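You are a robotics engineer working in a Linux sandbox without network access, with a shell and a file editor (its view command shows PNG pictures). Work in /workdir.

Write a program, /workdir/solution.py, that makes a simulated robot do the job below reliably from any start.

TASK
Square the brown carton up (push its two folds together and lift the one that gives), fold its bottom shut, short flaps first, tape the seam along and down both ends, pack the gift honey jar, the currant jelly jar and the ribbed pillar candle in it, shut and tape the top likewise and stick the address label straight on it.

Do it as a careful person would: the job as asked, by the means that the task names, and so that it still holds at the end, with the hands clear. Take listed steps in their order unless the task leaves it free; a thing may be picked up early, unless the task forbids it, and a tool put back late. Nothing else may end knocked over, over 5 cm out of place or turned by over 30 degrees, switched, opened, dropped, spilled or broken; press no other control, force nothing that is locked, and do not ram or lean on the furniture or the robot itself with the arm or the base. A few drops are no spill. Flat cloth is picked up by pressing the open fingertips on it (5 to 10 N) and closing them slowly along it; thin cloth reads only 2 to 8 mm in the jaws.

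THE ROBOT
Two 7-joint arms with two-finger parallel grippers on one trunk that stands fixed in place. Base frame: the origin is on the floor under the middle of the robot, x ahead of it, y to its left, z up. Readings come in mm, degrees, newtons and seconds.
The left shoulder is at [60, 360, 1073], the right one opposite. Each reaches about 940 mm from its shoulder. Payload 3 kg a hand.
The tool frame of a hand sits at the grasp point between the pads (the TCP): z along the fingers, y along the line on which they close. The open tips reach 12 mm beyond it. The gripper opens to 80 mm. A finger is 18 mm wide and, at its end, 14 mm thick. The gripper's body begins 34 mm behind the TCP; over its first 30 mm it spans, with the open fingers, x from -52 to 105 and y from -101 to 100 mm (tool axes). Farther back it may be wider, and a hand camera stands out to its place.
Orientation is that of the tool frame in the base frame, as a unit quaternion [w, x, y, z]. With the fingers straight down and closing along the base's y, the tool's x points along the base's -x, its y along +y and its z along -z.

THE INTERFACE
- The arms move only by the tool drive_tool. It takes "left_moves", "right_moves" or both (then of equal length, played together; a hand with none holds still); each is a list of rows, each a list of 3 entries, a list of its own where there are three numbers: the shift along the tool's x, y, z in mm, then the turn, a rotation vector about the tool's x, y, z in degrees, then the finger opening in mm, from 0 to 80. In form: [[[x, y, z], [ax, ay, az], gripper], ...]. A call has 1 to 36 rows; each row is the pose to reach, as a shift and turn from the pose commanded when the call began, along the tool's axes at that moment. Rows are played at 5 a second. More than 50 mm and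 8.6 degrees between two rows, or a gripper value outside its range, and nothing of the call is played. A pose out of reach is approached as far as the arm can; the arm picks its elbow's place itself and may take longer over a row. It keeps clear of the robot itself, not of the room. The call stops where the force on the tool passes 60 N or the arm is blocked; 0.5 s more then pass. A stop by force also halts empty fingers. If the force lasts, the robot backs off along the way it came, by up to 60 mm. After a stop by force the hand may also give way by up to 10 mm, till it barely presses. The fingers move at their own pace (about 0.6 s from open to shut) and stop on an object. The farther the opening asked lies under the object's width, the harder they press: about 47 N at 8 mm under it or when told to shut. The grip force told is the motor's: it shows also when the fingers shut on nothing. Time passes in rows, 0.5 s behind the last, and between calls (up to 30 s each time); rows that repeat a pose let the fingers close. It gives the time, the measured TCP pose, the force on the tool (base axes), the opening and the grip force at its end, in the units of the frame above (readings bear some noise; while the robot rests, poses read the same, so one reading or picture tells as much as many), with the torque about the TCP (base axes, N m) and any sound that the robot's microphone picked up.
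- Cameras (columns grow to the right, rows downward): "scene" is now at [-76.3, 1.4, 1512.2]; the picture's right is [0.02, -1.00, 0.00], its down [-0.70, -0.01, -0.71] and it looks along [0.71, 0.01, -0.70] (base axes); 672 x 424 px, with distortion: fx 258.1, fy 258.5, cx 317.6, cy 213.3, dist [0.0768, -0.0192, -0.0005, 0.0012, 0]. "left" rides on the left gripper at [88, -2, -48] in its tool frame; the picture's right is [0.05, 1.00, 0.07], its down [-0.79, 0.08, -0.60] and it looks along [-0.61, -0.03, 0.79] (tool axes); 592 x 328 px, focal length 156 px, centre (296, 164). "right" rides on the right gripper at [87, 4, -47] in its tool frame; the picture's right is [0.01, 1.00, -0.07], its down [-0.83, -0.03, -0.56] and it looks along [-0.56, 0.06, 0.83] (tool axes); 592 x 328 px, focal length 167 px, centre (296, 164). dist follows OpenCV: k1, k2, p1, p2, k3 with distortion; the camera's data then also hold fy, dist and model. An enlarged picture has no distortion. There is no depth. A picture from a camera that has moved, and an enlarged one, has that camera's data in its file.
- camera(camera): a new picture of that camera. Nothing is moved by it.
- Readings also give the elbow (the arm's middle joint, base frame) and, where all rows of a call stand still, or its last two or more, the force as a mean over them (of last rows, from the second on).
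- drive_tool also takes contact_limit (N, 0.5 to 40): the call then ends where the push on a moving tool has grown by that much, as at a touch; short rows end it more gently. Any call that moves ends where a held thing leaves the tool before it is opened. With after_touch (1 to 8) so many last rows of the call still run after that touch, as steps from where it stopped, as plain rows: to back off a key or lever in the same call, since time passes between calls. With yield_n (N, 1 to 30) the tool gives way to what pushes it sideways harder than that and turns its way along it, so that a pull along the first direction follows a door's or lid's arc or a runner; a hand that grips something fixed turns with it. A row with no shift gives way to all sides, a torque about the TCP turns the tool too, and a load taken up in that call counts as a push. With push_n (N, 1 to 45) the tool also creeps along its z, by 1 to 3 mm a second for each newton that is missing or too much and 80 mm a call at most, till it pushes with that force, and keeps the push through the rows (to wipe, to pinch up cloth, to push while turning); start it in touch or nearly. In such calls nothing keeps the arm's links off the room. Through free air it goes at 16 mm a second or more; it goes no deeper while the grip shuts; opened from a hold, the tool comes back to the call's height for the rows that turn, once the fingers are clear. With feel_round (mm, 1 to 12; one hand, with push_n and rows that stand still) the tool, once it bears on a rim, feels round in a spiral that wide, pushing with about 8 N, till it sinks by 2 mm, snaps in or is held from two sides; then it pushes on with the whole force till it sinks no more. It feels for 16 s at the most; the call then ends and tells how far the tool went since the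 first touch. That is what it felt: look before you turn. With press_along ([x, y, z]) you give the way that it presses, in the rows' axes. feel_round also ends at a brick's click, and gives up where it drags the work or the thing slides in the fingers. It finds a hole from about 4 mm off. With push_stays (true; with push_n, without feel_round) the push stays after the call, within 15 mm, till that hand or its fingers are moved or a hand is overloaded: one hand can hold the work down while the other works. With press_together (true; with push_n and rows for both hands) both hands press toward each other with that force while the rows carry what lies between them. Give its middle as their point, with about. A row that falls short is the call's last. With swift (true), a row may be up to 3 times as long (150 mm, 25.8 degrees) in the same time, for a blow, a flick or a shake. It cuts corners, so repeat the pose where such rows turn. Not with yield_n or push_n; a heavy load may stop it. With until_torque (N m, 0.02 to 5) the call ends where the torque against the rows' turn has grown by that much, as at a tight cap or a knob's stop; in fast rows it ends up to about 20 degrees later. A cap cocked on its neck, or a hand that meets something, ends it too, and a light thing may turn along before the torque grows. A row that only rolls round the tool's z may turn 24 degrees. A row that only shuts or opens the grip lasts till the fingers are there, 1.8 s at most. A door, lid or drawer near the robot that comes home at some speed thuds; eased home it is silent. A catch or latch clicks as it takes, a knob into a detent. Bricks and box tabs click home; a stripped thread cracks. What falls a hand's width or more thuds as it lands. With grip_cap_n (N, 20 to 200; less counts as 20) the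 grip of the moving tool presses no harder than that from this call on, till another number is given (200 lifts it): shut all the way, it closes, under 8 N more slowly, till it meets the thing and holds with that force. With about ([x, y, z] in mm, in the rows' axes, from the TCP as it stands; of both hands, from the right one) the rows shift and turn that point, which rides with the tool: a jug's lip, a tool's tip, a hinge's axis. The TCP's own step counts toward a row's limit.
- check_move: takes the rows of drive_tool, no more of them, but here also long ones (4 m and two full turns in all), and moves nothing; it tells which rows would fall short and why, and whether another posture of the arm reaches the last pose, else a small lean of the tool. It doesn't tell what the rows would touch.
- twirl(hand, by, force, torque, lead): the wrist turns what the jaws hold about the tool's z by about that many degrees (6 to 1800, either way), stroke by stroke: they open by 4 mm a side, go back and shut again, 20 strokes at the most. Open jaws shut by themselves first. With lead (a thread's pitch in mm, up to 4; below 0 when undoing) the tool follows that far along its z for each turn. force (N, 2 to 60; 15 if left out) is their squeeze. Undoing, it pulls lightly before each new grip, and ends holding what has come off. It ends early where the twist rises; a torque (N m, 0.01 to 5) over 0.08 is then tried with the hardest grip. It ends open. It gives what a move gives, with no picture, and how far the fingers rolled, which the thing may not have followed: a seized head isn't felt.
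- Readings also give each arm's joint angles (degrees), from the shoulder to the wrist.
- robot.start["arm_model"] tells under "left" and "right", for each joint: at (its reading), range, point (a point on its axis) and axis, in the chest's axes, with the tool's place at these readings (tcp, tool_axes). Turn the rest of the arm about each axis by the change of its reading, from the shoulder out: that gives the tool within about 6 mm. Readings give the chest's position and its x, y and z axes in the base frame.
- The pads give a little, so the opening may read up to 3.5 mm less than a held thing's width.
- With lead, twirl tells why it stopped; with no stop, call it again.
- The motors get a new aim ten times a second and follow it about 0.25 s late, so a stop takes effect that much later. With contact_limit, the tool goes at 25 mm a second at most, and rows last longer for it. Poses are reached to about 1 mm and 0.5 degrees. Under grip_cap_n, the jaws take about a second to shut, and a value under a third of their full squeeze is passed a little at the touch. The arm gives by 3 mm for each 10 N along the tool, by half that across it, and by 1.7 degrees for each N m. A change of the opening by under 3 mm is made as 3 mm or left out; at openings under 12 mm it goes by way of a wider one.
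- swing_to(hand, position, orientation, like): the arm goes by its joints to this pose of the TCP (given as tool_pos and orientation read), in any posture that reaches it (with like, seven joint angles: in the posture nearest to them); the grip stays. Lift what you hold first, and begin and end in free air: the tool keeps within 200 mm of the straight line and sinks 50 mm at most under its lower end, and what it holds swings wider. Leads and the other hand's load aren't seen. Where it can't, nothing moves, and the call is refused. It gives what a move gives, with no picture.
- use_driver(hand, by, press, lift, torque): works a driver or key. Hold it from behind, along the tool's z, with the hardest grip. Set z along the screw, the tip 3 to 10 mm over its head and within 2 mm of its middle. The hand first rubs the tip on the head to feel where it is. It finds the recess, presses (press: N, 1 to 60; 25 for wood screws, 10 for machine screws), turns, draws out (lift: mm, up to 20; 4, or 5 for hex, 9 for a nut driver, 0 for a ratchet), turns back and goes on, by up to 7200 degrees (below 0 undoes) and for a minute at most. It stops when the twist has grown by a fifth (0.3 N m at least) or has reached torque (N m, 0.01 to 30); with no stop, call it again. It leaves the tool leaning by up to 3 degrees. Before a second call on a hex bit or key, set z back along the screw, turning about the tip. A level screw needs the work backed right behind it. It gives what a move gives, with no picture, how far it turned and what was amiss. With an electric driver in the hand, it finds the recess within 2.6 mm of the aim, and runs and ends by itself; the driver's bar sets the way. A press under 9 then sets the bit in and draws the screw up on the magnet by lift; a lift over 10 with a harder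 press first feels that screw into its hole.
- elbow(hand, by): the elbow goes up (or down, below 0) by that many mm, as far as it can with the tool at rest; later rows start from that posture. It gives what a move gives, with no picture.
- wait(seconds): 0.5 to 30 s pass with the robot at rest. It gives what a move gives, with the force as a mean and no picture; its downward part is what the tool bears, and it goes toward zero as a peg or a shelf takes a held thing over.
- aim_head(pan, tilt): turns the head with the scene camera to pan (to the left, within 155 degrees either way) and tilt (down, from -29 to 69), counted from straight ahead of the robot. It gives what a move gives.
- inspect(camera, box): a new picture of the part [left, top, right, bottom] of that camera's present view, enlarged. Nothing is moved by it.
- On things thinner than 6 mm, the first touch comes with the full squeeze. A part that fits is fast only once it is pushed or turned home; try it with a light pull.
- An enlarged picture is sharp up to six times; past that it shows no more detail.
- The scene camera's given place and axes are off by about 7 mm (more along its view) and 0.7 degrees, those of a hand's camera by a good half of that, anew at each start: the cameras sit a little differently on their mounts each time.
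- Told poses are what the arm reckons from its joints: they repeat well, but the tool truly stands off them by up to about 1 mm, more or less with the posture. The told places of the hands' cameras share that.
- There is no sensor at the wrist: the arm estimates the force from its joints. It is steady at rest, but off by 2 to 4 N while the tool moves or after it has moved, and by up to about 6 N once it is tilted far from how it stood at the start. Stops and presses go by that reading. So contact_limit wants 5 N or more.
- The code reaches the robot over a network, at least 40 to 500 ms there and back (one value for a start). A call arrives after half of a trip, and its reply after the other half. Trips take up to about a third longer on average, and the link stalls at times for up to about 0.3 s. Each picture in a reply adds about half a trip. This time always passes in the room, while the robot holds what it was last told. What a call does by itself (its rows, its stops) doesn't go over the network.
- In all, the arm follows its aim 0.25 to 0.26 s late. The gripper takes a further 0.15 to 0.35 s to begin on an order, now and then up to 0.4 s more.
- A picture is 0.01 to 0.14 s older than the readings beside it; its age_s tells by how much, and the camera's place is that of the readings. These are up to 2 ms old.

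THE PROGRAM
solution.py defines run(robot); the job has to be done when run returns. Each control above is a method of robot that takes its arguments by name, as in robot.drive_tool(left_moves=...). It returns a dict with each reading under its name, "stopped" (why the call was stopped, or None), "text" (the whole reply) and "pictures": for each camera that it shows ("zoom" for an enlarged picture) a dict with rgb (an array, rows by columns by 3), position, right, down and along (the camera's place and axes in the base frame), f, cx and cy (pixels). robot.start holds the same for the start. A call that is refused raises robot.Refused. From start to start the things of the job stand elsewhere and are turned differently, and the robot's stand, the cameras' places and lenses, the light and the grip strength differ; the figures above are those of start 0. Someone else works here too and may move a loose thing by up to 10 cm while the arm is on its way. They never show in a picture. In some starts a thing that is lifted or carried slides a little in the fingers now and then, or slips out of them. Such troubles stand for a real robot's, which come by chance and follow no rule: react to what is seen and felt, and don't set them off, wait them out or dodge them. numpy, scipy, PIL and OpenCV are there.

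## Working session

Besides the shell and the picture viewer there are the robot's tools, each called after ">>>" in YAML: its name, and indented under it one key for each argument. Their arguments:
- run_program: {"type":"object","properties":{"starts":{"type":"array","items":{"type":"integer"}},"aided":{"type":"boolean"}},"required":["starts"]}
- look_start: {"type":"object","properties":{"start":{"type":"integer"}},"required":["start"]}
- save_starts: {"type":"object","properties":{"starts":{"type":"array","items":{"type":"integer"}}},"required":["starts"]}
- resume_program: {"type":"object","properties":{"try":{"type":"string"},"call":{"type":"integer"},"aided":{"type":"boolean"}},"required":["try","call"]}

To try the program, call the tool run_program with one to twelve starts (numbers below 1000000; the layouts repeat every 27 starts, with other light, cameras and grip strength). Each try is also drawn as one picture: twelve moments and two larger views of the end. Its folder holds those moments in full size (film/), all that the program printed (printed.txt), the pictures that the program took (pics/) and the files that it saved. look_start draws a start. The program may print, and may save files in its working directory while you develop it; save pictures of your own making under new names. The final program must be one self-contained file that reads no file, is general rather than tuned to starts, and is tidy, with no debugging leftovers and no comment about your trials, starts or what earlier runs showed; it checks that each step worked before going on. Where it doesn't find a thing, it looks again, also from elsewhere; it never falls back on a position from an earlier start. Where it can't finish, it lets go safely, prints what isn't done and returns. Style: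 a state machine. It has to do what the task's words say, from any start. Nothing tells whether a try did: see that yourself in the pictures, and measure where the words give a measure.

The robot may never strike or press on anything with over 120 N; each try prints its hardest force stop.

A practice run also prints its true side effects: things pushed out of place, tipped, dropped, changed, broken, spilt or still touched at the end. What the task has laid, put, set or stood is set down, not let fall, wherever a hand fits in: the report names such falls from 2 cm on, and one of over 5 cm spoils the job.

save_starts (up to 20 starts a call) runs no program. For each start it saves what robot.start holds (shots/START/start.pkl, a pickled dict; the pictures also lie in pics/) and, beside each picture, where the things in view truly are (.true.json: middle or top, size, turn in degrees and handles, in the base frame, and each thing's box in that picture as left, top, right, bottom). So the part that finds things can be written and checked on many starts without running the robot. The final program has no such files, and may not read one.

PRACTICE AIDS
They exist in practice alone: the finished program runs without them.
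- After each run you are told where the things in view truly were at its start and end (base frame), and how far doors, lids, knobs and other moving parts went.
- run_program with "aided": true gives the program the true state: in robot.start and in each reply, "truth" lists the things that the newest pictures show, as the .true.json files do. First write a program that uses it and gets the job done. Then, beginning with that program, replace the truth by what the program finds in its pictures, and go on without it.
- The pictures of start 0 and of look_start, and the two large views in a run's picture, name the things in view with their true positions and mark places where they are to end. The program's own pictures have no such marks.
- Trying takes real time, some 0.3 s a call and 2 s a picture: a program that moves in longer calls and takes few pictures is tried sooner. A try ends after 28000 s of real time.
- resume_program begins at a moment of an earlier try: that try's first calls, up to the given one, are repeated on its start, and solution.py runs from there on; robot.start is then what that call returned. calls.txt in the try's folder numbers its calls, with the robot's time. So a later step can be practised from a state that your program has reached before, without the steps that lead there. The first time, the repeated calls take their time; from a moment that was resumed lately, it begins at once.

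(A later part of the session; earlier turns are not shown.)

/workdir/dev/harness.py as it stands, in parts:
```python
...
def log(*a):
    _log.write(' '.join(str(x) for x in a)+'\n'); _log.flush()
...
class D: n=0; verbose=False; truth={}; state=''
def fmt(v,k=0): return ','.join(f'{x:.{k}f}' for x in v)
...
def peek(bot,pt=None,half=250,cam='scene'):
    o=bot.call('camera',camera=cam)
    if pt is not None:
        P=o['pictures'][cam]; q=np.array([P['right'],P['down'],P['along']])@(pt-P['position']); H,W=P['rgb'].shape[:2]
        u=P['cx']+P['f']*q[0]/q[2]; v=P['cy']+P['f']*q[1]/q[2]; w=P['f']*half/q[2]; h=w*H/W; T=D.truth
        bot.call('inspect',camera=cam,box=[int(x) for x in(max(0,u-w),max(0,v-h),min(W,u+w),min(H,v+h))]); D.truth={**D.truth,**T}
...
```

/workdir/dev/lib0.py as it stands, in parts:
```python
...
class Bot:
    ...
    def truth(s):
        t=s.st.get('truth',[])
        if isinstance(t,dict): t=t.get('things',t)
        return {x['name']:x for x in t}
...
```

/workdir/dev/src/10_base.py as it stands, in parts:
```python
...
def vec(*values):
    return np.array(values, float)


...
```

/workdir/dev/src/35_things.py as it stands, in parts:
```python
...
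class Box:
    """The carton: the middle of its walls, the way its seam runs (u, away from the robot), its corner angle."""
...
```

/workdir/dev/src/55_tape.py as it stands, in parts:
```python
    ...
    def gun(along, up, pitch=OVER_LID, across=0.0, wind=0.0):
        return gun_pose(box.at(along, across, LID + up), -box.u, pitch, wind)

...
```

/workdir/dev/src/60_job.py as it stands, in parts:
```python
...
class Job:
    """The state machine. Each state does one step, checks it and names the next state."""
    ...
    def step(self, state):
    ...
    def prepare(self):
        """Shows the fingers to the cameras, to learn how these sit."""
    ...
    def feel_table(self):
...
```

```bash
cd /workdir/dev && cat src/55_tape.py src/35_things.py; cat t7.py; cat b.py
```

```text
# ---------------------------------------------------------------- the tape gun
# Its axes: x from the handle to the roller, y toward the roll, z up as it lies.

ROLLER = vec(139, -54, 0)
ROLLER_RADIUS = 12.0
GUN_GRASP = vec(-42, -18, 0)
GUN_TO_TOOL = np.diag([-1.0, 1.0, -1.0])
GUN_BALLS = np.array([[*GUN_TO_TOOL @ (vec(x, y, 0) - GUN_GRASP), radius]
                      for x, y, radius in ((-135, -18, 22), (-95, -18, 22), (37, 8, 58), (105, -35, 35))])
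GUN_HALF_THICKNESS = 28.0
GOOD_LEAN = 32.0
TAPE_DOWN = 43.0
AT_WALL = HALF_LENGTH + ROLLER_RADIUS
UP_WALL, OVER_LID, DOWN_WALL = 0.0, 6.0, 88.0


def gun_pose(roller, travel, pitch, wind=0.0, slid=0.0):
    """The right hand that holds the gun's roller at a point, its handle pitched ahead from upright.

    The wrist is rolled on by wind; slid is how far the handle has come out of the jaws.
    """
    x = -Z * cos(pitch) - travel * sin(pitch)
    y = -travel * cos(pitch) + Z * sin(pitch)
    gun = np.column_stack([x, y, np.cross(x, y)])
    return Pose(roller + gun @ (GUN_GRASP - ROLLER - X * slid), gun @ GUN_TO_TOOL @ turn(Z, wind), 0)


def brace_pose(box, kind):
    """The left hand pressing on the far long flap, clear of the gun's way."""
    point = box.at(-20, 56, LID)
    if kind == 0:
        return Pose.touching(point, axes(leaning(box.v, 28), x=box.v), (FINGER_HALF_WIDTH, 0, FINGER_END), 50)
    return pusher(point, box.v, 30, kind, 40)


def tape_script(box, grasp, fork, kind):
    """The gun is taken at grasp, run from the far end wall over the lid to the near one, and laid back.

    In a weak grip it sags as it is lifted; pressing its side against the carton's trues it up again.
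    """
    def gun(along, up, pitch=OVER_LID, across=0.0, wind=0.0):
        return gun_pose(box.at(along, across, LID + up), -box.u, pitch, wind)

    brace, lifted, beside = brace_pose(box, kind), grasp.up(150), -HALF_WIDTH - GUN_HALF_THICKNESS
    aside, drawn_in = gun(50, 60, across=-230), Pose(vec(600, -560, lifted.p[2] + 50), GUN_TO_TOOL, 0)
    return {"approach": [(fork, lifted.jaws(64)), (None, grasp.up(45).jaws(64))],
            "reach": rights([grasp.jaws(64)]),
            "lift": rights([grasp.up(40), lifted]),
            "bring": rights([drawn_in, aside, gun(40, -58, across=-220)]),
            "true up": rights([gun(40, -58, across=beside + 2)]),
            "rise": rights([gun(40, -58, across=beside - 10), gun(50, 40, across=beside - 10)]),
            "start": rights([gun(AT_WALL + 20, -TAPE_DOWN, UP_WALL, wind=30), gun(AT_WALL, 30, UP_WALL), gun(70, 12)]),
            "change": lefts([fork.up(45), fork.up(60).by(box.v * 90), brace.up(45), brace]),
            "finish": rights([gun(0, 12), *(gun(-AT_WALL - 10, 14, pitch) for pitch in (OVER_LID, 33, 60, DOWN_WALL)),
                              gun(-AT_WALL, -TAPE_DOWN, DOWN_WALL), gun(-AT_WALL - 25, -TAPE_DOWN, 30)]),
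            "back": rights([gun(-AT_WALL - 25, 60, 30), gun(-60, 70, 20, -130), aside, drawn_in, lifted]),
            "lay": rights([grasp.up(15)])}


def return_script(gun, home, lean, roll, side, way):
    """The right hand lifts a stray gun lightly by its butt, so that it dangles, and lays it down at home.

    The hand leans back from the roller by lean and sideways by roll; side picks where its camera is, and way
    how it turns. Half a turn more, made between two good leans, brings an overturned gun onto its proper side.
    """
    def hand(gun, along, up, yaw, tilt):
        return Pose.touching(gun.at(along, GUN_HANDLE[1], GUN_HANDLE[2] + up), tilt @ axes(-Z, x=heading(yaw)), 3 * Z, 0)

    flips = gun.corner != home.corner and lean >= GOOD_LEAN
    home = home if flips else replace(home, corner=gun.corner)
    yaw, spin = gun.yaw + 180 * side, (home.yaw - gun.yaw + 180 * flips) % 360 - 360 * way
    grasp = hand(gun, GUN_BUTT + 22, 0, yaw, turn(gun.u, roll) @ turn(gun.v, -lean))
    before = grasp.by(-grasp.R[:, 2] * 45).jaws(50)
    midway = Pose(vec(600, -560, gun.c[2] + 480), axes(-Z, x=heading(yaw + spin / 2)), 0)
    laying = [hand(home, along, up, yaw + spin, turn(home.v, -GOOD_LEAN)) for along, up in
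              [(30, 320), *((30 - 286 * cos(a), 286 * sin(a)) for a in (90, 80, 70, 60, 45)), (GUN_BUTT + 10, 60),
               (GUN_BUTT + 22, 12)]]
    return {"approach": rights([before.up(120), before]),
            "reach": rights([grasp.jaws(50)]),
            "lift": rights([grasp.up(20), grasp.up(290)]),
            "carry": rights([grasp.up(450).toward(midway, 0.3), midway, laying[0]]),
            "lay": rights(laying[1:]),
            "leave": rights([laying[-1].by(Z * 80 - home.u * 40).jaws(40)])}


def peek_script(box, lean):
    """The right hand holds its camera beyond the far end wall."""
    peek = Pose(box.at(125, 0, LID + 32), axes(leaning(box.u, lean), x=box.u), 80)
    return {"peek": rights([peek.by(Z * 60 - box.u * 40), peek])}


class TapeRun:
    """One pass of the gun's roller up the far end wall, along the seam and down the near end wall.

    Places are those of the roller's axle: along u from the carton's middle, and up from its lid.
    """
    FAR_PUSH, LID_PUSH, NEAR_PUSH, HOLD = 6.5, 11.0, 8.5, 27.0

    def __init__(self, bot, box):
        self.bot, self.box = bot, box
        self.slid = self.wind = self.along = 0.0
        self.sink = 2.0
        self.tare = np.zeros(3)

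    def go(self, *places, across=0.0, step=10):
        """Takes the roller through places (along, up, pitch)."""
        poses = [gun_pose(self.box.at(along, across, LID + up), -self.box.u, pitch, self.wind, self.slid)
                 for along, up, pitch in places]
        self.bot.go("right", *poses, step=step, angle=5, hold=2)

    def missing(self, push, outward):
        return push - (self.bot.force("right") - self.tare) @ outward

    def feel(self, by, what):
        """Moves the roller till it touches. Tells how far that was."""
        start = self.bot.pose("right").p
        require(self.bot.touch("right", by), f"the gun's roller does not find {what}")
        self.bot.bear("left", self.HOLD)
        return norm(self.bot.pose("right").p - start)

    def land(self, along, across=0.0):
        """Feels for the lid, which tells how far the gun has slid out of the jaws."""
        self.along = along
        self.go((along, 40, OVER_LID), across=across, step=20)
        self.tare, depth = self.bot.force("right"), 0
        for _ in range(4):
            depth += self.feel(-Z * (60 - depth), "the lid")
            if self.missing(2.5, Z) < 0:
                break
        self.slid += 40 - ROLLER_RADIUS - depth

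    def climb(self):
        """The wrist's roll presses the roller on the far wall. That prises weak jaws apart, so it goes by torque."""
        bot = self.bot
        self.go((self.along, 40, OVER_LID), across=-60)
        self.go((AT_WALL + 15, 40, UP_WALL), (AT_WALL + 15, -TAPE_DOWN, UP_WALL), step=25)
        self.go((AT_WALL + 8, -TAPE_DOWN, UP_WALL))
        tare, width = bot.torque("right"), bot.gap("right")
        wanted = self.FAR_PUSH * (ROLLER[0] - GUN_GRASP[0]) / 1000
        self.wind = 2.2 * wanted
        for up in np.linspace(-TAPE_DOWN, 0, 3, endpoint=False):
            while True:
                self.go((AT_WALL, up, UP_WALL), step=6)
                missing = wanted - (tare - bot.torque("right")) @ self.box.v
                prised = bot.gap("right") > width + 1
                if missing < 0.2 or self.wind > 26:
                    break
                require(prised or self.wind < 12, "the gun's roller does not find the far wall")
                self.wind += 7 if prised else max(1, 2 * missing)
        self.go((AT_WALL, 0, UP_WALL), step=6)
        self.wind = 0.0
        self.go((AT_WALL, 0, UP_WALL), (AT_WALL + 8, 0, UP_WALL), (AT_WALL + 5, 30, UP_WALL))

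    def roll_to(self, end):
        for self.along in (self.along, *np.linspace(self.along, end, math.ceil((self.along - end) / 35) + 1)):
            self.go((self.along, ROLLER_RADIUS - self.sink, OVER_LID))
            self.sink += np.clip(0.18 * self.missing(self.LID_PUSH, Z), -3, 3)

    def descend(self):
        """The gun points at the near wall, so that the push runs along its handle."""
        self.go((-HALF_LENGTH + 2, ROLLER_RADIUS - self.sink, OVER_LID), (-AT_WALL - 4, 18, OVER_LID))
        self.go(*((-AT_WALL - 10, 14, pitch) for pitch in np.linspace(OVER_LID, DOWN_WALL, 7)[1:]),
                (-AT_WALL - 14, -8, DOWN_WALL), (-AT_WALL - 11, -8, DOWN_WALL))
        self.tare = self.bot.force("right")
        self.along = self.feel(self.box.u * 30, "the near wall") - AT_WALL - 11 + 2
        for up in (-8, *np.linspace(-8, -TAPE_DOWN, 4)):
            self.go((self.along, up, DOWN_WALL), step=6)
            self.along += np.clip(0.25 * self.missing(self.NEAR_PUSH, -self.box.u), -2, 3)

    def cut(self):
        """Tips the handle up till the blade is heard to part the tape."""
        for pitch in (76, 64, 54, *range(46, 19, -5)):
            self.go((self.along, -TAPE_DOWN, pitch))
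            if "snap" in self.bot.now["text"]:
                break
            self.along += np.clip(0.8 * self.missing(5, -self.box.u), -3, 4)
        self.go((-AT_WALL - 25, -TAPE_DOWN, pitch))


# ---------------------------------------------------------------- the things of the job

CARD = 3.7
HALF_LENGTH, HALF_WIDTH = 113.6, 83.0
SHORT_HINGE, LONG_HINGE = (110.0, 44.0), (79.6, 48.0)
FLAP = 82.0
LID = 51.5
ON_FLAPS, ON_BOTTOM = 128.5, 50.5
FINGER_END, FINGER_HALF_WIDTH, FINGER_THICKNESS = 12.0, 9.0, 14.0
WALLS = NEAR, FAR, LEFT, RIGHT = (-1, 0), (1, 0), (0, 1), (0, -1)

# How far the flaps of these four walls are folded inward, at stages of the work.
UPRIGHT, ONE_OUT, FLARED = (0, 0, 0, 0), (0, 0, 0, -68), (-18, 0, -54, -68)
SPRUNG, SHUT = (57, 57, 30, 25), (90, 90, 90, 90)


@dataclass(frozen=True, eq=False)
class Box:
    """The carton: the middle of its walls, the way its seam runs (u, away from the robot), its corner angle."""
    c: np.ndarray
    yaw: float
    corner: float = 90.0

    @property
    def u(self):
        return heading(self.yaw)

    @property
    def v(self):
        return heading(self.yaw + 90)

    def at(self, along=0.0, across=0.0, up=0.0):
        return self.c + self.u * along + heading(self.yaw + self.corner) * across + Z * up

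    def holds(self, point):
        return abs((point - self.c) @ self.u) < HALF_LENGTH and abs((point - self.c) @ self.v) < HALF_WIDTH

    def out(self, side):
        """The outward normal of a wall."""
        return side[0] * heading(self.yaw + self.corner - 90) + side[1] * self.v

    def on_flap(self, side, angle, reach, face=CARD, aside=0.0):
        """A point of a wall's upper flap, when that is folded inward by angle; face is 0 on its inside."""
        if side[0]:
            hinge = self.at(side[0] * SHORT_HINGE[0], aside, SHORT_HINGE[1])
        else:
            hinge = self.at(aside, side[1] * LONG_HINGE[0], LONG_HINGE[1])
        out = self.out(side)
        return hinge + (Z * cos(angle) - out * sin(angle)) * reach + (out * cos(angle) + Z * sin(angle)) * face


@dataclass(frozen=True)
class Good:
    """A thing to pack: the radius and height of its round top, the height of the grip, the radius of its body."""
    name: str
    radius: float
    top: float
    grip: float
    body: float


GOODS = HONEY, JELLY, CANDLE = (Good("honey jar", 22, 70, 66, 25), Good("jelly jar", 22, 70, 66, 25),
                                Good("pillar candle", 23.5, 55, 56, 23.5))
LABEL_HALF_LENGTH, LABEL_HALF_WIDTH, LABEL_HEIGHT = 57.0, 38.0, 75.5
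GUN_HUB, GUN_HANDLE, GUN_BUTT = (37, 8, 53), (-88, -18, 29), -152.0
from st import *
import off
from off import *
import rp
for pat in ('087_start12/see_0259_gun','087_start12/see_0261_gun','084_start4/see_0287_gun','084_start4/see_0289_gun','086_start13/see_0290_gun'):
    r=rp.recs(pat)[0]; g=r(); print(pat,g,[(t['centre'],t['yaw'],t['tilt']) for k,t in r.T.items() if 'gun' in k])
(n,j),=states('087_start12/st_0258_fetch_gun'); off.bot=j.bot; home=Box(vec(790,-650,747),-51)
carton=card_balls(slabs(j.box,SHUT,UPRIGHT))
g=rp.recs('087_start12/see_0259_gun')[0]()
for gun in (Box(g.c,g.yaw,-90),Box(vec(865,-160,747),90),Box(vec(790,-650,747),-51,-90),Box(vec(700,-550,747),170,-90),Box(vec(700,-550,747),80,-90)):
    toward = np.sign((gun.c[:2] - SHOULDERS["right"]) @ gun.v[:2]); o=[]
    for lean, roll in product((GOOD_LEAN, 0, -25), (0, 12 * toward, 22 * toward)):
        sc=[return_script(gun, home, lean, roll, side, way) for side in (0, 1) for way in (0, 1)]
        o.append(max((m({"stay": lefts([j.bot.aim["left"]]), **s},staying=['left']),int(clearance(hand_balls(s),carton))) for s in sc))
    print(gun,o)
#!/usr/bin/env python3
"""b.py [-r run state] [-s stop] [-v st1,st2(=2)] [-n (no aid)] : build the dev solution.py"""
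import sys,glob,base64,os,py_compile
a=sys.argv[1:]; saved=[]; first=''; stop=''; verb={}; aid=True
while a:
    if a[0]=='-r':
        rn,_,sn=a[1].partition('/'); d=glob.glob('/workdir/runs/%03d_*%s'%(int(rn),sn and 'start'+sn))[0]; f=sorted(glob.glob(f'{d}/st_*{a[2]}.pkl' if not a[2].isdigit() else f'{d}/st_{int(a[2]):04d}_*.pkl'))[-1]
        saved.append(base64.b64encode(open(f,'rb').read()).decode()); print('resume',os.path.basename(d),'call',int(os.path.basename(f).split('_')[1])); a=a[3:]
    elif a[0]=='-s': stop=a[1]; a=a[2:]
    elif a[0]=='-v': verb={x.split('=')[0]:int((x+'=1').split('=')[1]) for x in a[1].split(',')}; a=a[2:]
    elif a[0]=='-f': first=a[1]; a=a[2:]
    elif a[0]=='-n': aid=False; a=a[1:]
src=''.join(open(f).read() for f in sorted(glob.glob('/workdir/dev/src/*.py')))+open('/workdir/dev/harness.py').read()
if aid: src+=open('/workdir/dev/aid.py').read()
if os.path.exists('/workdir/dev/x.py'): src+=open('/workdir/dev/x.py').read()
open('/workdir/solution.py','w').write(src+f'SAVED={saved!r}; STOP_AT={stop!r}; START={first!r}; VERBOSE={verb!r}\n'); py_compile.compile('/workdir/solution.py',doraise=True)
from lint import lint
print(lint(open('/workdir/solution.py').read()) or 'ok')
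```

```bash
cd /workdir/dev && cat src/45_eyes.py; cat harness.py aid.py
```

```text
# ---------------------------------------------------------------- finding things

BENCH, BENCH_HALF = vec(720, -170, 0), (270, 720)
TABLE_TOP = 32.0
MOUNT_DOUBT = vec(0.7, 0.7, 0.7, 6, 6, 9)
LOOKOUTS = {"left": vec(520, 150, 400), "right": vec(520, -330, 400)}


class Eyes:
    """Finds the things of the job. Each finder raises Trouble where it does not see its thing."""

    def __init__(self, bot):
        self.bot = bot
        self.camera = "scene"
        self.lenses = dict(bot.now["pictures"])
        self.mounts = {camera: np.zeros(6) for camera in self.lenses}
        self.held_at = {hand: bot.pose(hand) for hand in HANDS}
        self.table = 750.0
        self.fit = 0.0

    def look(self, middle, half, camera=None, height=0.0):
        """An enlarged picture of the room around a point."""
        camera = camera or self.camera
        corners = middle + np.array(list(product((-1, 1), repeat=3))) * (*np.broadcast_to(half, 2), height)
        if camera in HANDS:
            now, then = self.bot.pose(camera), self.held_at[camera]
            corners = then.p + (corners - now.p) @ now.R @ then.R.T
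        lens = View(self.lenses[camera], self.mounts[camera])
        pixels = np.clip(lens.pixel(corners), 0, lens.size)
        extent = lens.size * np.clip(((np.ptp(pixels, axis=0) + 8) / lens.size).max(), 1 / 6, 1)
        low = np.clip((pixels.min(0) + pixels.max(0) - extent) / 2, 0, lens.size - extent)
        reply = self.bot.call("inspect", camera=camera, box=[int(edge) for edge in (*low, *(low + extent))])
        return View(reply["pictures"]["zoom"], self.mounts[camera])

    def seek(self, hand, finder, *arguments):
        """Runs a finder with the head camera and, where that fails, with the camera of a hand held over the table."""
        with suppress(Trouble):
            return finder(*arguments)
        self.bot.go(hand, replace(PARKED[hand], p=LOOKOUTS[hand] + Z * self.table), hold=2)
        self.camera = hand
        try:
            return finder(*arguments)
        finally:
            self.camera = "scene"
            self.bot.go(hand, PARKED[hand])

    def overview(self):
        return self.look(BENCH + Z * self.table, BENCH_HALF)

    def sight_fingers(self, camera, hand):
        pose = self.bot.pose(hand)
        view = self.look(pose.p, 100 if camera == "scene" else (12, 55), camera, 15)
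        return [(view.picture, *seen) for seen in finger_pixels(view, pose, 45 if camera == "scene" else 14)]

    def calibrate(self, camera, sightings):
        """Finds how a camera truly sits, from where it saw fingers. Tells how many of the sightings agree."""
        def misses(mount):
            views = [View(picture, mount) for picture, _, _ in sightings]
            return np.reshape([(view.pixel(point) - pixel) * norm(point - view.eye) / view.focal
                               for view, (_, point, pixel) in zip(views, sightings)], (-1, 2))

        def faults(mount, trust):
            return np.r_[(misses(mount) * trust[:, None]).ravel() / 0.6, mount / MOUNT_DOUBT]

        mount = np.zeros(6)
        for leeway in (40, 20, 10, 5, 3, 3):
            trust = 1 / (1 + (misses(mount) ** 2).sum(1) / leeway ** 2)
            mount = least_squares(faults, mount, args=[trust]).x
        self.mounts[camera] = mount
        return int((trust > 0.5).sum())

    def arm_balls(self):
        return np.vstack([self.bot.arms[hand].balls(self.bot.joints(hand)) for hand in HANDS])

    def flat_carton(self):
        """The flat carton, sought as the best oblong of its size that is warmer in colour than its surround."""
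        points = grid(BENCH + Z * (self.table + 8), (330, 720), 4)
        colour = self.overview().colour(points)
        warmth = np.float32(1.5 * colour[..., 0] - colour[..., 2])
        rise = np.stack(np.gradient(cv2.GaussianBlur(warmth, (0, 0), 1.5)), -1)
        best = (0.25, None)
        for yaw in range(-180, 0, 3):
            box, sides = Box(np.zeros(3), yaw), []
            for out, along, reach, length in ((box.u, box.v, 188, 125), (box.v, box.u, 128, 185)):
                for sign in (1, -1):
                    line = np.zeros((121, 121), np.float32)
                    ends = [tuple(int(round(c)) for c in 60 + (sign * out * reach + along * end)[1::-1] / 4) for end in (-length, length)]
                    cv2.line(line, *ends, 1)
                    sides.append(cv2.filter2D(np.tanh(-sign * rise @ out[:2] / 0.05), -1, line / line.sum()))
            score = (np.mean(sides, 0) + np.min(sides, 0)) / 2 * (np.abs(points[..., 0] - BENCH[0]) < 200)
            if score.max() > best[0]:
                best = (score.max(), Box(points.reshape(-1, 3)[score.argmax()] - box.u * 80 - Z * 8, yaw, 2))
        require(best[1], "the flat carton is not to be seen")
        return best[1]

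    def fitted(self, view, shape, guesses, doubt):
        """The figures of the carton that fit best: near one of the guesses or, if clearly better, farther off."""
        balls = self.arm_balls()
        fits = [(*fit_slabs(view, shape, guess, doubt, balls), 0.04) for guess in guesses]
        if len(fits) > 1 or fits[0][1] < 0.5:
            fits += [(*fit_slabs(view, shape, search_slabs(view, shape, guess, balls), doubt, balls), 0)
                     for guess in guesses]
        figures, self.fit, _ = max(fits, key=lambda found: found[1] + found[2])
        require(self.fit > 0.33, "the carton is not to be seen as it should be")
        return figures

    def lying_carton(self, guess, doubt=(10, 10, 2, 0.1)):
        def box(figures):
            return Box(vec(*figures[:2], self.table), *figures[2:])

        rise = sin(guess.corner)
        view = self.look(guess.at(80 * cos(guess.corner), 0, 80 * rise), (190, 215), height=50 * rise)
        return box(self.fitted(view, lambda figures: lying_slabs(box(figures)),
                               [(*guess.c[:2], guess.yaw, guess.corner)], doubt))

    def upright_carton(self, guess, likely):
        """The carton and the angles of its upper flaps, which are expected near one of the likely sets."""
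        def box(figures):
            return Box(vec(*figures[:2], guess.c[2]), *figures[2:4])

        lower = UPRIGHT if guess.c[2] > self.table + 100 else SHUT
        corner, doubts = guess.corner, (2, 8, 8, 8, 8)
        if min(map(min, likely)) > 80:
            corner, doubts = np.clip(corner, 88.7, 91.3), (0.7, 0.5, 0.5, 3, 3)
        view = self.look(guess.at(up=20 - 20 * cos(lower[0])), (150, 200), height=100)
        figures = self.fitted(view, lambda figures: slabs(box(figures), figures[4:], lower),
                              [(*guess.c[:2], guess.yaw, corner, *flaps) for flaps in likely], (9, 9, 2.5, *doubts))
        return box(figures), figures[4:]

    def is_shut(self, box):
        """Whether the right long flap, which faces the camera, shows at no open angle."""
        view, balls, no_shift = self.look(box.at(up=LID), 170), self.arm_balls(), np.zeros((1, 3))
        shapes = [slabs(box, (90, 90, 90, angle), SHUT) for angle in range(-84, 67, 3)]
        return all(support(view, edge_marks(parts[RIGHT_FLAP])[:, FREE_EDGES], parts, balls, no_shift)[0] < 0.65
                   for parts in shapes)

    def seam_is_taped(self, box):
        view = self.look(box.at(up=LID), 140, height=30)
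        return shows_tape(view, box, [(along, LID) for along in range(-100, 101, 10)])

    def end_is_taped(self, box, end, camera):
        view = self.look(box.at(end * HALF_LENGTH, 0, 20), 70, camera, 40)
        return shows_tape(view, box, [(end * HALF_LENGTH, LID - down) for down in range(12, 29, 2)])

    def table_edge(self, flat):
        """The table's front edge, as a Box on it whose u points over the table."""
        def change(edge, height):
            colour = view.colour(edge.at(up=height) + depths[:, None, None] * edge.u + np.arange(-450, 450, 10)[:, None] * edge.v)
            return contrast(np.median(colour[:-3] - colour[3:], 1), 0, 0.15)

        view, depths, edges = self.overview(), np.arange(0, -230, -2.0), []
        for yaw in np.arange(-20, 20.1, 0.5):
            edge = Box(flat.at(80) - X * 70, yaw)
            score = change(edge, 0) + change(edge, -TABLE_TOP)
            edges.append((score.max(), Box(edge.at(depths[score.argmax()] - 3), yaw)))
        score, edge = max(edges, key=lambda found: found[0])
        require(score > 0.4, "the table's edge is not to be seen")
        return edge

    def label(self):
        """The address label on its feeder: a light oblong of its size with a dark surround."""
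        view, points = self.overview(), grid(BENCH + vec(60, 0, self.table + LABEL_HEIGHT), BENCH_HALF, 2)
        for level in np.arange(4.0, 5.3, 0.2):
            for rough in light_oblongs(view, points, level, 2):
                if lightness_beside(view, rough, -5) > 1.7 * lightness_beside(view, rough, 10):
                    if label := self.label_near(rough):
                        return label
        raise Trouble("the address label is not to be seen")

    def label_near(self, rough):
        """The label, if it lies flat near a place."""
        view = self.look(rough.c, 90)
        paper = np.percentile(np.exp(view.colour(grid(rough.c, 30, 2)).min(-1)), 75)
        level = math.log((paper + lightness_beside(view, rough, 10)) / 2)
        return next(light_oblongs(view, grid(rough.c, 85, 0.5), level, 0.5), None)

    def gun(self):
        """The tape gun; u runs from the handle to the roller. Overturned, it is mirrored: its corner is -90."""
        overview = self.overview()
        for finder in self.gun_in, self.overturned_gun_in:
            with suppress(Trouble):
                rough = finder(overview, BENCH, BENCH_HALF, 2.5)
                return finder(self.look(rough.at(-35, 0, 40), 140), rough.c, 200, 1)
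        raise Trouble("the tape gun is not to be seen")

    def gun_in(self, view, middle, half, step):
        """The tape gun, by its red hub and handle."""
        points = grid(vec(*middle[:2], self.table + GUN_HUB[2]), half, step)
        red = broad(is_red(view.colour(points)) & view.shows(points), 5 / step)
        parts = [rectangle(patch) for patch in patches(red, points, 1500 / step ** 2)]
        stem = np.subtract(GUN_HUB, GUN_HANDLE)
        for (hub, _, across, narrow), (handle, _, length, _) in permutations(parts, 2):
            way = hub - view.onto(handle, self.table + GUN_HANDLE[2])
            if 42 < narrow <= across < 90 and 90 < length < 180 and abs(norm(way) - norm(stem)) < 30:
                yaw = azimuth(way) - math.degrees(math.asin(stem[1] / norm(way[:2])))
                return Box(hub - turn(Z, yaw) @ GUN_HUB, yaw)
        raise Trouble("the tape gun is not to be seen")

    def overturned_gun_in(self, view, middle, half, step):
        """The tape gun with its plate up, by its red handle and the roll of tape at one end of that."""
        def orange(gun):
            roll = gun.at(*GUN_HUB[:2], 28) + ring(azimuth(view.eye - gun.c) + np.arange(-80, 81, 10)) * 50
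            return np.percentile(view.colour(roll) @ vec(1, 0, -1), 60)

        points = grid(vec(*middle[:2], self.table), half, step)
        red = is_red(view.colour(points + Z * 17)) & is_red(view.colour(points + Z * 41)) & view.shows(points)
        for handle, yaw, length, width in map(rectangle, patches(broad(red, 5 / step), points, 1500 / step ** 2)):
            ends = [Box(handle - heading(way) * length / 2, way, -90) for way in (yaw, yaw + 180)]
            gun = max((replace(end, c=end.at(-GUN_BUTT, -GUN_HANDLE[1])) for end in ends), key=orange)
            if 65 < length < 140 and width < 40 and orange(gun) > 1.2:
                return gun
        raise Trouble("the tape gun is not to be seen")

    def likenesses(self, view, good, middle, half, least):
        """Where things with this good's top stand, within half of a middle that lies on the same level."""
        def tops(around, half, step, least):
            return round_tops(view, grid(around, half, step), good.radius, COLOURED[good], least)

        return [tops(top, 2, 0.5, 0)[0] - Z * good.top for top in tops(middle + Z * good.top, half, 1.5, least)]

    def good(self, good, middle, half):
        """Where a good stands, within half of a middle."""
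        view = self.look(middle + Z * 35, np.maximum(half, 120), height=35)
        for place in self.likenesses(view, good, middle, half, 0.55):
            if has_neck(view, place + Z * good.top) != (good is CANDLE):
                return place
        raise Trouble(f"the {good.name} is not to be seen")

    def good_near(self, good, middle, half, others, camera=None):
        """Where a good stands that was last at middle; others are the places of the other goods."""
        view = self.look(middle + Z * good.top, max(100, half - 25), camera)
        for place in self.likenesses(view, good, middle, 18, 0.3) or self.likenesses(view, good, middle, half, 0.55):
            if all(norm(place - other) > 38 for other in others):
                return place
        raise Trouble(f"the {good.name} is not to be seen where it was")

    def fallen_good(self, good, middle, others):
        """A good that lies on its side near a place: its middle, and as u the way to its top."""
        def lying(yaw):
            box = Box(middle + Z * good.body, yaw)
            back = np.array([box.at(along * good.top, across) + unit(view.eye - box.c) * 20
                             for along in (-0.4, -0.2, 0, 0.2, 0.4) for across in (-14, -7, 0, 7, 14)])
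            colours = view.colour(back + shifts[:, None])
            coloured = COLOURED[good](colours)
            score = support(view, lying_outline(box, good, view.eye), NO_SLABS, balls[:0], shifts)
            i = np.argmax(score := score * np.minimum(1, 2.5 * coloured.mean(1)))
            hues = np.where(coloured[i], hue(colours[i]), -1)
            return score[i], Box(box.c + shifts[i], yaw + 180 * (np.median(hues[:5]) > np.median(hues[-5:])))

        view, shifts = self.look(middle, 190), grid(np.zeros(3), 180, 2).reshape(-1, 3)
        balls = np.array([[*other + Z * 35, 38] for other in others]).reshape(-1, 4)
        shifts = shifts[~hidden(middle + Z * good.body + shifts, view.eye, NO_SLABS, balls)]
        score, box = max(map(lying, range(0, 180, 5)), key=lambda found: found[0])
        require(score > 0.5, f"the {good.name} is not to be seen, standing or lying")
        return box

    def bare_places(self, view, edge, start, goods):
        """Places with only table or goods all round: no other thing there, nor the table's end, crosses the grain."""
        step = 3
        across = (start - edge.c) @ edge.v + np.arange(0, 800, step)
        points = edge.c + np.arange(6, 330, step)[:, None, None] * edge.u + across[:, None] * edge.v
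        colour = ndimage.uniform_filter1d(view.colour(points), 3, 0)
        change = np.roll(colour, 1, 1) - np.roll(colour, -1, 1)
        marked = np.linalg.norm(change, axis=2) > 0.17
        balls = np.array([[*place + Z * up, 36] for place in goods for up in (5, 35, 65)])
        marked &= ~hidden(points.reshape(-1, 3), view.eye, NO_SLABS, balls).reshape(marked.shape)
        marks, _ = ndimage.label(marked, np.ones((3, 3)))
        bare = (~marked | (np.bincount(marks.ravel())[marks] < 12)) & view.shows(points)
        ends = np.linalg.norm(np.median(change * view.shows(points)[..., None], 0), axis=1)
        bare[:, 330 // step + np.argmax(ends[330 // step:-1]):] = False
        free = ndimage.distance_transform_edt(np.pad(bare, 1))[1:-1, 1:-1] * step > 42
        return points[::4, ::4][free[::4, ::4]]


# ================= development harness =================
import pickle, base64, traceback, sys, os
np.set_printoptions(suppress=True, precision=0, linewidth=200)
_log=open('log.txt','w'); _tr=open('trace.txt','w'); import re
def log(*a):
    _log.write(' '.join(str(x) for x in a)+'\n'); _log.flush()
def print(t): tb=traceback.extract_tb(sys.exc_info()[2]); log(t[11:90],[x.line[:45] for x in tb if x.name==D.state][:1],'' if isinstance(sys.exc_info()[1],Trouble) else [f'EXC {x.name}:{x.line[:60]}' for x in tb[-3:]],f'@{D.n}')
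class D: n=0; verbose=False; truth={}; state=''
def fmt(v,k=0): return ','.join(f'{x:.{k}f}' for x in v)
_call=Bot.call
def call(s,name,**k):
    o=_call(s,name,**k); D.n+=1
    st=[x for x in traceback.extract_stack() if x.name not in('_play','move','go','both','shift','call','step','run','<module>','look','g')]
    _tr.write(f"{D.n} {o.get('clock',0):.0f}s {name[:4]} "+'>'.join(x.name for x in st if x.filename==st[-1].filename)[-32:]+' '+''.join(re.findall(r'\["([a-z ]+)"\]',' '.join(x.line or '' for x in st[-3:]))[-1:])+' |'+' |'.join(f" {h[0]}{'*' if h+'_moves' in k or k.get('hand')==h else ''} {fmt(o[h+'_tool_pos'])} F{fmt(o[h+'_force'])} T{fmt(o[h+'_torque'],1)} g{o[h+'_finger_gap']:.1f}/{o[h+'_grasp_force']:.0f}" for h in HANDS if h+'_force' in o).replace('-0,','0,').replace('-0 ','0 ').replace('-0.0','0').replace('0.0','0')+' | '+' '.join(l[:200] for l in o.get('text','').split('\n') if name=='drive_tool' and not l.startswith(('left_','right_','left j','right j','clock','chest','head p')) and 'as much' not in l)+(' TOUCH' if 'as much' in (o.get('stopped') or '') else ' STOP' if o.get('stopped') else '')+'\n'); _tr.flush()
    if 'truth' in o:
        t=o['truth']; t=t.get('things',t) if isinstance(t,dict) else t
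        if name in('camera','inspect','aim_head'): D.truth={x['name']:x for x in t}
    extra=[l[:90] for l in o.get('text','').split('\n') if l.startswith(('heard','the ')) and (D.verbose or l!='heard: rip')]
    if o.get('stopped') and (D.verbose or 'as much as' not in o['stopped']): extra.append('TOUCH' if 'as much as' in o['stopped'] else 'STOP '+o['stopped'][10:85])
    if name=='drive_tool' and (D.verbose or extra):
        f=sys._getframe(1)
        if not extra and 'bear' in [x.name for x in traceback.extract_stack(limit=8)]: return o
        while f.f_code.co_name in('_play','move','go','both','shift','jaws','touch','call'): f=f.f_back
        if extra or f.f_code.co_name not in('swing','park'): log(f' [{D.n}] {f.f_code.co_name}:{f.f_lineno-getattr(f.f_code,"co_firstlineno")}',*[f"{h[0]} {fmt(o[h+'_tool_pos'])} F{fmt(o[h+'_force'])} g{o[h+'_finger_gap']:.0f}" for h in HANDS if h+'_moves' in k or D.verbose==2],*extra)
    elif extra: log(f' [{D.n}]',name,*extra)
    return o
Bot.call=call
_plan=Bot.plan
def plan(s,*a,**k):
    p=_plan(s,*a,**k)
    if p.margin<4 or D.verbose: log(f'   plan {p.choice}/{len(a[0])} margin {p.margin:.0f}')
    return p
Bot.plan=plan
def carton(tag=''):
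    T=D.truth; out=[]
    for k,t in T.items():
        if 'now' in t and (abs(t['now'])>1.5 and 'back wall' not in k and 'right wall' not in k): out.append(k[13:].replace(' bottom flap','B').replace(' top flap','T').replace(' wall','W')+f"={t['now']:.0f}")
    c=T.get('brown carton'); i=T.get('brown carton inside')
    log('   ',tag,' '.join(sorted(out)),(fmt(c['centre']),c['yaw'],c['tilt']) if c else '', (fmt(i['top']),i['yaw']) if i else '')
def peek(bot,pt=None,half=250,cam='scene'):
    o=bot.call('camera',camera=cam)
    if pt is not None:
        P=o['pictures'][cam]; q=np.array([P['right'],P['down'],P['along']])@(pt-P['position']); H,W=P['rgb'].shape[:2]
        u=P['cx']+P['f']*q[0]/q[2]; v=P['cy']+P['f']*q[1]/q[2]; w=P['f']*half/q[2]; h=w*H/W; T=D.truth
        bot.call('inspect',camera=cam,box=[int(x) for x in(max(0,u-w),max(0,v-h),min(W,u+w),min(H,v+h))]); D.truth={**D.truth,**T}
def corner_truth():
    T=D.truth; return T['brown carton left wall']['now'] if 'brown carton left wall' in T else T['brown carton right wall']['now'] if 'brown carton right wall' in T else 88
def run(robot):
    if SAVED:
        job,D.n,state=load(robot); state=START or state
    else: job=Job(robot); state='prepare'
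    try:
        while state not in('end',STOP_AT):
            save(job,state); D.verbose=VERBOSE.get(state,0); D.state=state
            log(f'={state}@{D.n}')
            state=job.step(state) if hasattr(job,'step') else getattr(job,state)()
        save(job,state); log(f'== {state} @{D.n} t={job.bot.now["clock"]:.0f}')
    except Exception:
        e=sys.exc_info(); log('EXC',repr(e[1]),[f'{x.name}:{x.lineno}' for x in traceback.extract_tb(e[2])][1:],[l for l in job.bot.now.get('text','').split('\n') if not l.startswith(('left_','right_','clock','chest','head'))]); log(job.bot.joints('left'),job.bot.joints('right'))
    peek(job.bot,getattr(job,'box',Box(vec(670,-170,850),0)).c,330); carton('end')
import io
class Pk(pickle.Pickler):
    def persistent_id(s,o):
        if o is s.robot: return 'robot'
        if isinstance(o,np.ndarray) and o.dtype==np.uint8 and o.ndim==3: return o.shape
        if isinstance(o,Good): return {CANDLE:'CANDLE',HONEY:'HONEY',JELLY:'JELLY'}[o]
        if isinstance(o,type) and globals().get(o.__name__) is o and o.__module__==Job.__module__: return o.__name__
class Up(pickle.Unpickler):
    def persistent_load(s,k): return s.robot if k=='robot' else np.zeros(k,np.uint8) if isinstance(k,tuple) else globals()[k]
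def save(job,state):
    now=job.bot.now; job.bot.now={k:v for k,v in now.items() if k not in('pictures','truth','text')}
    with open(f'st_{D.n:04d}_{state}.pkl','wb') as f:
        p=Pk(f); p.robot=job.bot.robot; p.dump((job,D.n,state))
    job.bot.now=now
def load(robot):
    all=[]
    for b in SAVED:
        u=Up(io.BytesIO(base64.b64decode(b))); u.robot=robot; all.append(u.load())
    return min(all,key=lambda j:abs(j[0].bot.now['clock']-robot.start['clock'])+sum(norm(vec(*j[0].bot.now[k])-robot.start[k]) for k in('left_tool_pos','right_tool_pos','chest position')))
def true_upright(guess,flaps,bottom):
    T=D.truth; th=corner_truth()
    if 'brown carton inside' in T: c=T['brown carton inside']; p=vec(*c['top'])
    else: c=T['brown carton']; p=min((vec(*c['centre'])+k*81.5*heading(c['yaw']+90) for k in(1,-1)),key=lambda q:norm(q-guess.c))
    p=p+heading(c['yaw'])*163*cos(th)/2; p[2]=guess.c[2]
    names=[f'brown carton {w} {"bottom" if bottom else "top"} flap' for w in(('left','right','back','front') if bottom else('left','right','front','back'))]
    return Box(p,guess.yaw+wrap(c['yaw']-guess.yaw,180),th if bottom else 180-th),vec(*[T[n]['now'] if n in T else np.nan for n in names]),T['brown carton']['tilt']
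def cmp(name,s,a,r):
    T=D.truth
    if name=='lying_carton':
        c=T['brown carton inside']; t=Box(Box(vec(*c['top']),c['yaw']).at(0,42,-83),c['yaw'],corner_truth())
        return f'{fmt(t.c[:2])},{t.yaw:.0f},{t.corner:.0f}'+(f' e {fmt(r.c-t.c)},{r.yaw-t.yaw:.0f},{r.corner-t.corner:.0f}' if r else ''),None
    if name=='upright_carton':
        a=(a[0],a[1][0]); t,f,tilt=true_upright(a[0],a[1],a[0].c[2]>s.table+100); bad=not r or norm(r[0].c-t.c)>7 or abs(r[0].yaw-t.yaw)>3 or np.nanmax(np.r_[0,abs(r[1]-f)])>12
        return f'{fmt(t.c[:2])},{t.yaw:.0f},{t.corner:.0f} [{fmt(f)}]'+(f' tilt {tilt}' if 3<abs(tilt)<177 else '')+(f' e {fmt((r[0].c-t.c)[:2])},{r[0].yaw-t.yaw:.0f},{r[0].corner-t.corner:.0f} [{fmt(np.where(np.isnan(f),r[1],r[1]-f))}]' if r else ''),bad and not 10<abs(tilt)<170 and (t,np.where(np.isnan(f),a[1],f))
    if name[:4]=='good':
        a=(0,*a)
        t=next(t for k,t in T.items() if a[1].name in k); p=vec(*t['centre'][:2],a[2][2])
        return f'{a[1].name[:3]} '+(f'e {fmt((r-p)[:2])}' if r is not None else str(t['centre'])+str(t['tilt'])),None
    t=T['address label' if name=='label' else 'red tape gun']
    return f'e {fmt((r.c-t["centre"])[:2])},{wrap(r.yaw-t["yaw"],90):.0f}',None
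_fit=fit_slabs
def fit_slabs(*a):
    r=_fit(*a); D.fit=r[1]; return r
_look=Eyes.look
def look(s,*a,**k):
    v=_look(s,*a,**k); D.views.append(v); return v
Eyes.look=look; D.views=[]; D.fit=0
def packv(v): return dict(v.picture,rgb=cv2.imencode('.png',v.picture['rgb'])[1],axes=v.axes,eye=v.eye)
def plain(x): return ('V',packv(x)) if isinstance(x,View) else ('B',x.c,x.yaw,x.corner) if isinstance(x,Box) else ('G',x.name) if isinstance(x,Good) else x
def watch(name):
    f=getattr(Eyes,name)
    def g(s,*a,**k):
        D.views=[]; r=err=sub=None; D.fit=0
        try: r=f(s,*a,**k)
        except Trouble as e: err=e
        try: txt,sub=cmp(name,s,a,r)
        except Exception as e: b=r[0] if isinstance(r,tuple) else r; txt=f'? {fmt(b.c[:2])},{b.yaw:.0f},{b.corner:.0f}' if isinstance(b,Box) else '?'; txt+=f' [{fmt(r[1])}]' if isinstance(r,tuple) else ''
        small=' e ' in ' '+txt and name!='upright_carton' and max(abs(float(x)) for x in txt.split('e ')[-1].split(',')[:4])<(9 if name=='good_near' else 5) and not (name[0:2]=='ly' and r.corner>9)
        if not small and not (name=='gun' and r): log(f'   {name[:4]} {txt}'+(f' fit {D.fit:.2f}' if D.fit else '')+(' FAIL' if err else '')+(f' BAD@{D.n}' if sub else ''))
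        pickle.dump(dict(name=name,args=[plain(x) for x in a],views=[packv(v) for v in D.views],table=s.table,balls=s.arm_balls(),truth=D.truth),open(f'see_{D.n:04d}_{name}_{a[0].name[:3] if name[:4]=="good" else ""}.pkl','wb'))
        if err: raise err
        return r
    setattr(Eyes,name,g)
for _n in('lying_carton','upright_carton','label','gun','good','good_near'): watch(_n)
_cal=Eyes.calibrate
def calibrate(s,cam,si):
    r=_cal(s,cam,si); log('   cal',cam,r,len(si),fmt(s.mounts[cam],1)); return r
Eyes.calibrate=calibrate
def watch2(name):
    f=getattr(Eyes,name)
    def g(s,*a,**k):
        D.views=[]; r=f(s,*a,**k)
        if D.state=='check_label' and r: log(f'   label on lid {fmt(turn(Z,-a[0].yaw)@(r.c-a[0].c))} turn {wrap(r.yaw-a[0].yaw,180):.1f}')
        if name!='label_near' or D.state[-5:]=='label': pickle.dump(dict(name=name,args=[plain(x) for x in a],views=[packv(v) for v in D.views],table=s.table,balls=s.arm_balls(),truth=D.truth),open(f'see_{D.n:04d}_{name}_.pkl','wb'))
        return r
    setattr(Eyes,name,g)
for _n in('is_shut','seam_is_taped','end_is_taped','label_near'): watch2(_n)
_fg=Eyes.fallen_good
def fallen_good(s,good,*a):
    r=_fg(s,good,*a); t=[t for k,t in D.truth.items() if good.name in k]
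    log('   fallen',fmt(r.c),r.yaw,[(x['centre'],x['yaw'],x['tilt']) for x in t]); return r
Eyes.fallen_good=fallen_good
```

```bash
cd /workdir/dev && ls x.py 2>/dev/null; python b.py && sed -i "s#^g=rp.recs('087_start12/see_0259_gun')#g=rp.recs('087_start12/see_0261_gun')#; s#r=rp.recs(pat)\[0\]; g=r(); print#r=rp.recs(pat)[0]\n    try: g=r()\n    except Exception as e: g=e\n    print#" t7.py && cat off.py rp.py st.py && time python t7.py
```

```text
ok
"""offline: the program's own planner on a fake robot"""
import glob,pickle,sys,time,itertools,warnings
exec(''.join(open(f).read() for f in sorted(glob.glob('/workdir/dev/src/*.py'))))
np.set_printoptions(suppress=True,precision=0,linewidth=200)
class Fake:
    Refused=KeyError
    def __init__(s,n=9): s.start=pickle.load(open(f'/workdir/shots/{n}/start.pkl','rb'))
bot=Bot(Fake()); zt=740; bot.floor=zt+70
SIDES=list(itertools.product((1,-1),repeat=2))
def each(scripts,**k): return [int(bot.plan([lanes(s)],**k).margin) if bot.plan([lanes(s)],**k).margin>-1e9 else -999 for s in scripts]
def m(s,**k): return int(max(-99,bot.plan([lanes(s)],**k).margin))
def why(s,**k):
    p=bot.plan([lanes(s)],**k); names=['aloft']+[f'{n}{i}' for n,part in s.items() for i in range(len(part))]; B={}; out=[f'{p.margin:.0f}']
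    for h in p.paths:
        A=bot.arms[h]; tr,mg=A.follow(p.postures[h][None],p.paths[h],bot.floor); q=tr[0]; B[h]=A.balls(q)
        sp=np.minimum(q-A.low,A.high-q); sp[:,3]=np.minimum(sp[:,3],q[:,3]-28); i,j=np.unravel_index(sp.argmin(),sp.shape)
        tk=clearance(B[h][:,LIMB],TRUNK_BALLS)/2
        out.append(f'{h} {mg[0]:.0f} (j{j+1} {sp.min():.0f} @{names[i]}; trunk {tk.min():.0f} @{names[tk.argmin()]})')
    if len(B)==2:
        L,R=B['left'],B['right']; d=np.linalg.norm(L[:,:,None,:3]-R[:,None,:,:3],axis=-1)-L[:,:,None,3]-R[:,None,:,3]; hh=d[:,11:,11:].min(); d[:,11:,11:]=999
        i,a,b=np.unravel_index(d.argmin(),d.shape); out.append(f'apart {d.min():.0f} @{names[i]} {BN[a]}/{BN[b]} hh {hh:.0f}')
    return ' | '.join(out)
BN='elb elb f310 f235 f180 plate plate wside wrist top l7 flange knob end- body body end+ cam bracket fingers'.split()
"""replay of recorded finder calls"""
from sv import *
def mkview(P):
    v=View(dict(P,rgb=cv2.imdecode(P['rgb'],1)),np.zeros(6)); v.axes=P['axes']; v.eye=P['eye']; return v
def unplain(x):
    if isinstance(x,tuple) and len(x) and isinstance(x[0],str): return mkview(x[1]) if x[0]=='V' else Box(*x[1:]) if x[0]=='B' else next(g for g in GOODS if g.name==x[1])
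    return x
class Rec:
    def __init__(s,f):
        s.f=f; d=pickle.load(open(f,'rb')); s.name=d['name']; s.args=[unplain(x) for x in d['args']]; s.views=[mkview(v) for v in d['views']]; s.T=d['truth']; s.balls=d['balls']
        s.e=e=Eyes.__new__(Eyes); e.table=d['table']; e.arm_balls=lambda:s.balls; s.view=next((x for x in s.args if isinstance(x,View)),None) or s.views[0]; s.tag=f.split('runs/')[1].replace('_start','/').replace('see_','')[:-4]
    def __call__(s,*a):
        it=iter(s.views+s.views[-1:]*50); s.e.look=lambda *a,**k:next(it)
        try: return getattr(s.e,s.name)(*(a or s.args))
        except Trouble: return None
def recs(pat): return [Rec(f) for f in sorted(glob.glob('/workdir/runs/'+pat+'*.pkl'))]
import glob,io,pickle,sys,types,os
import off as m
class Up(pickle.Unpickler):
    def persistent_load(s,k): return None if k=='robot' else m.np.zeros(k,'uint8') if isinstance(k,tuple) else getattr(m,k)
def states(pat): return [(f.split('runs/')[1][:-4].replace('_start','/'),Up(open(f,'rb')).load()[0]) for f in sorted(glob.glob('/workdir/runs/'+pat+'.pkl'))]
087_start12/see_0259_gun None []
087_start12/see_0261_gun Box(c=array([ 859.5, -523.7,  747.2]), yaw=268.18170166015625, corner=-90) []
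084_start4/see_0287_gun Box(c=array([ 758.8, -595.4,  739.6]), yaw=27.897274017333984, corner=-90) []
084_start4/see_0289_gun Box(c=array([ 760.8, -589.6,  739.6]), yaw=30.033281326293945, corner=-90) []
086_start13/see_0290_gun Box(c=array([ 954.6, -342.1,  737.6]), yaw=86.07362232229407, corner=90.0) []
Box(c=array([ 859.5, -523.7,  747.2]), yaw=268.18170166015625, corner=-90) [(-41, 59), (-28, 32), (15, 21), (-46, 98), (10, 89), (22, 81), (-45, 116), (-6, 116), (22, 116)]
Box(c=array([ 865., -160.,  747.]), yaw=90, corner=90.0) [(-46, 53), (8, 44), (22, 40), (-52, 40), (3, 20), (14, 4), (-56, 28), (-25, 12), (0, -6)]
Box(c=array([ 790., -650.,  747.]), yaw=-51, corner=-90) [(22, 131), (22, 140), (14, 142), (22, 117), (22, 117), (22, 117), (17, 116), (20, 117), (22, 117)]
Box(c=array([ 700., -550.,  747.]), yaw=170, corner=-90) [(-99, 142), (-99, 142), (-99, 142), (-24, 117), (-29, 117), (-12, 116), (22, 116), (22, 116), (20, 117)]
Box(c=array([ 700., -550.,  747.]), yaw=80, corner=-90) [(22, 142), (22, 142), (22, 142), (22, 117), (22, 117), (22, 117), (22, 117), (22, 117), (22, 117)]
real	0m17.633s
user	0m17.721s
sys	0m0.096s
```

```bash
cd /workdir/dev && cat > x.py <<'EOF'
def gtruth(job,tag):
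    peek(job.bot,job.gun.c,200); t=D.truth.get('red tape gun'); log('  GUN',tag,fmt(job.gun.c[:2]),f'{job.gun.yaw:.0f}',job.gun.corner,'true',t and (fmt(t['centre']),t['yaw'],t['tilt']))
def run(robot):
    job=Job(robot); job.prepare(); job.feel_table(); eyes=job.eyes
    job.box=Box(vec(670,300,eyes.table+128),-26); job.holds_flaps=True
    home=job.gun=eyes.gun(); gtruth(job,'home')
    job.gun_home=Box(home.c+vec(10,20,0),home.yaw+50,-90)
    D.state='return_gun'; job.step('return_gun')
    job.gun_home=home; state='find_gun'
    for i in range(8):
        D.state=state; log('=',state,D.n); nxt=job.step(state)
        if state=='find_gun': gtruth(job,'')
        state=nxt
        if state in('fetch_gun','end'): break
EOF
python b.py
```

```text
ok
```

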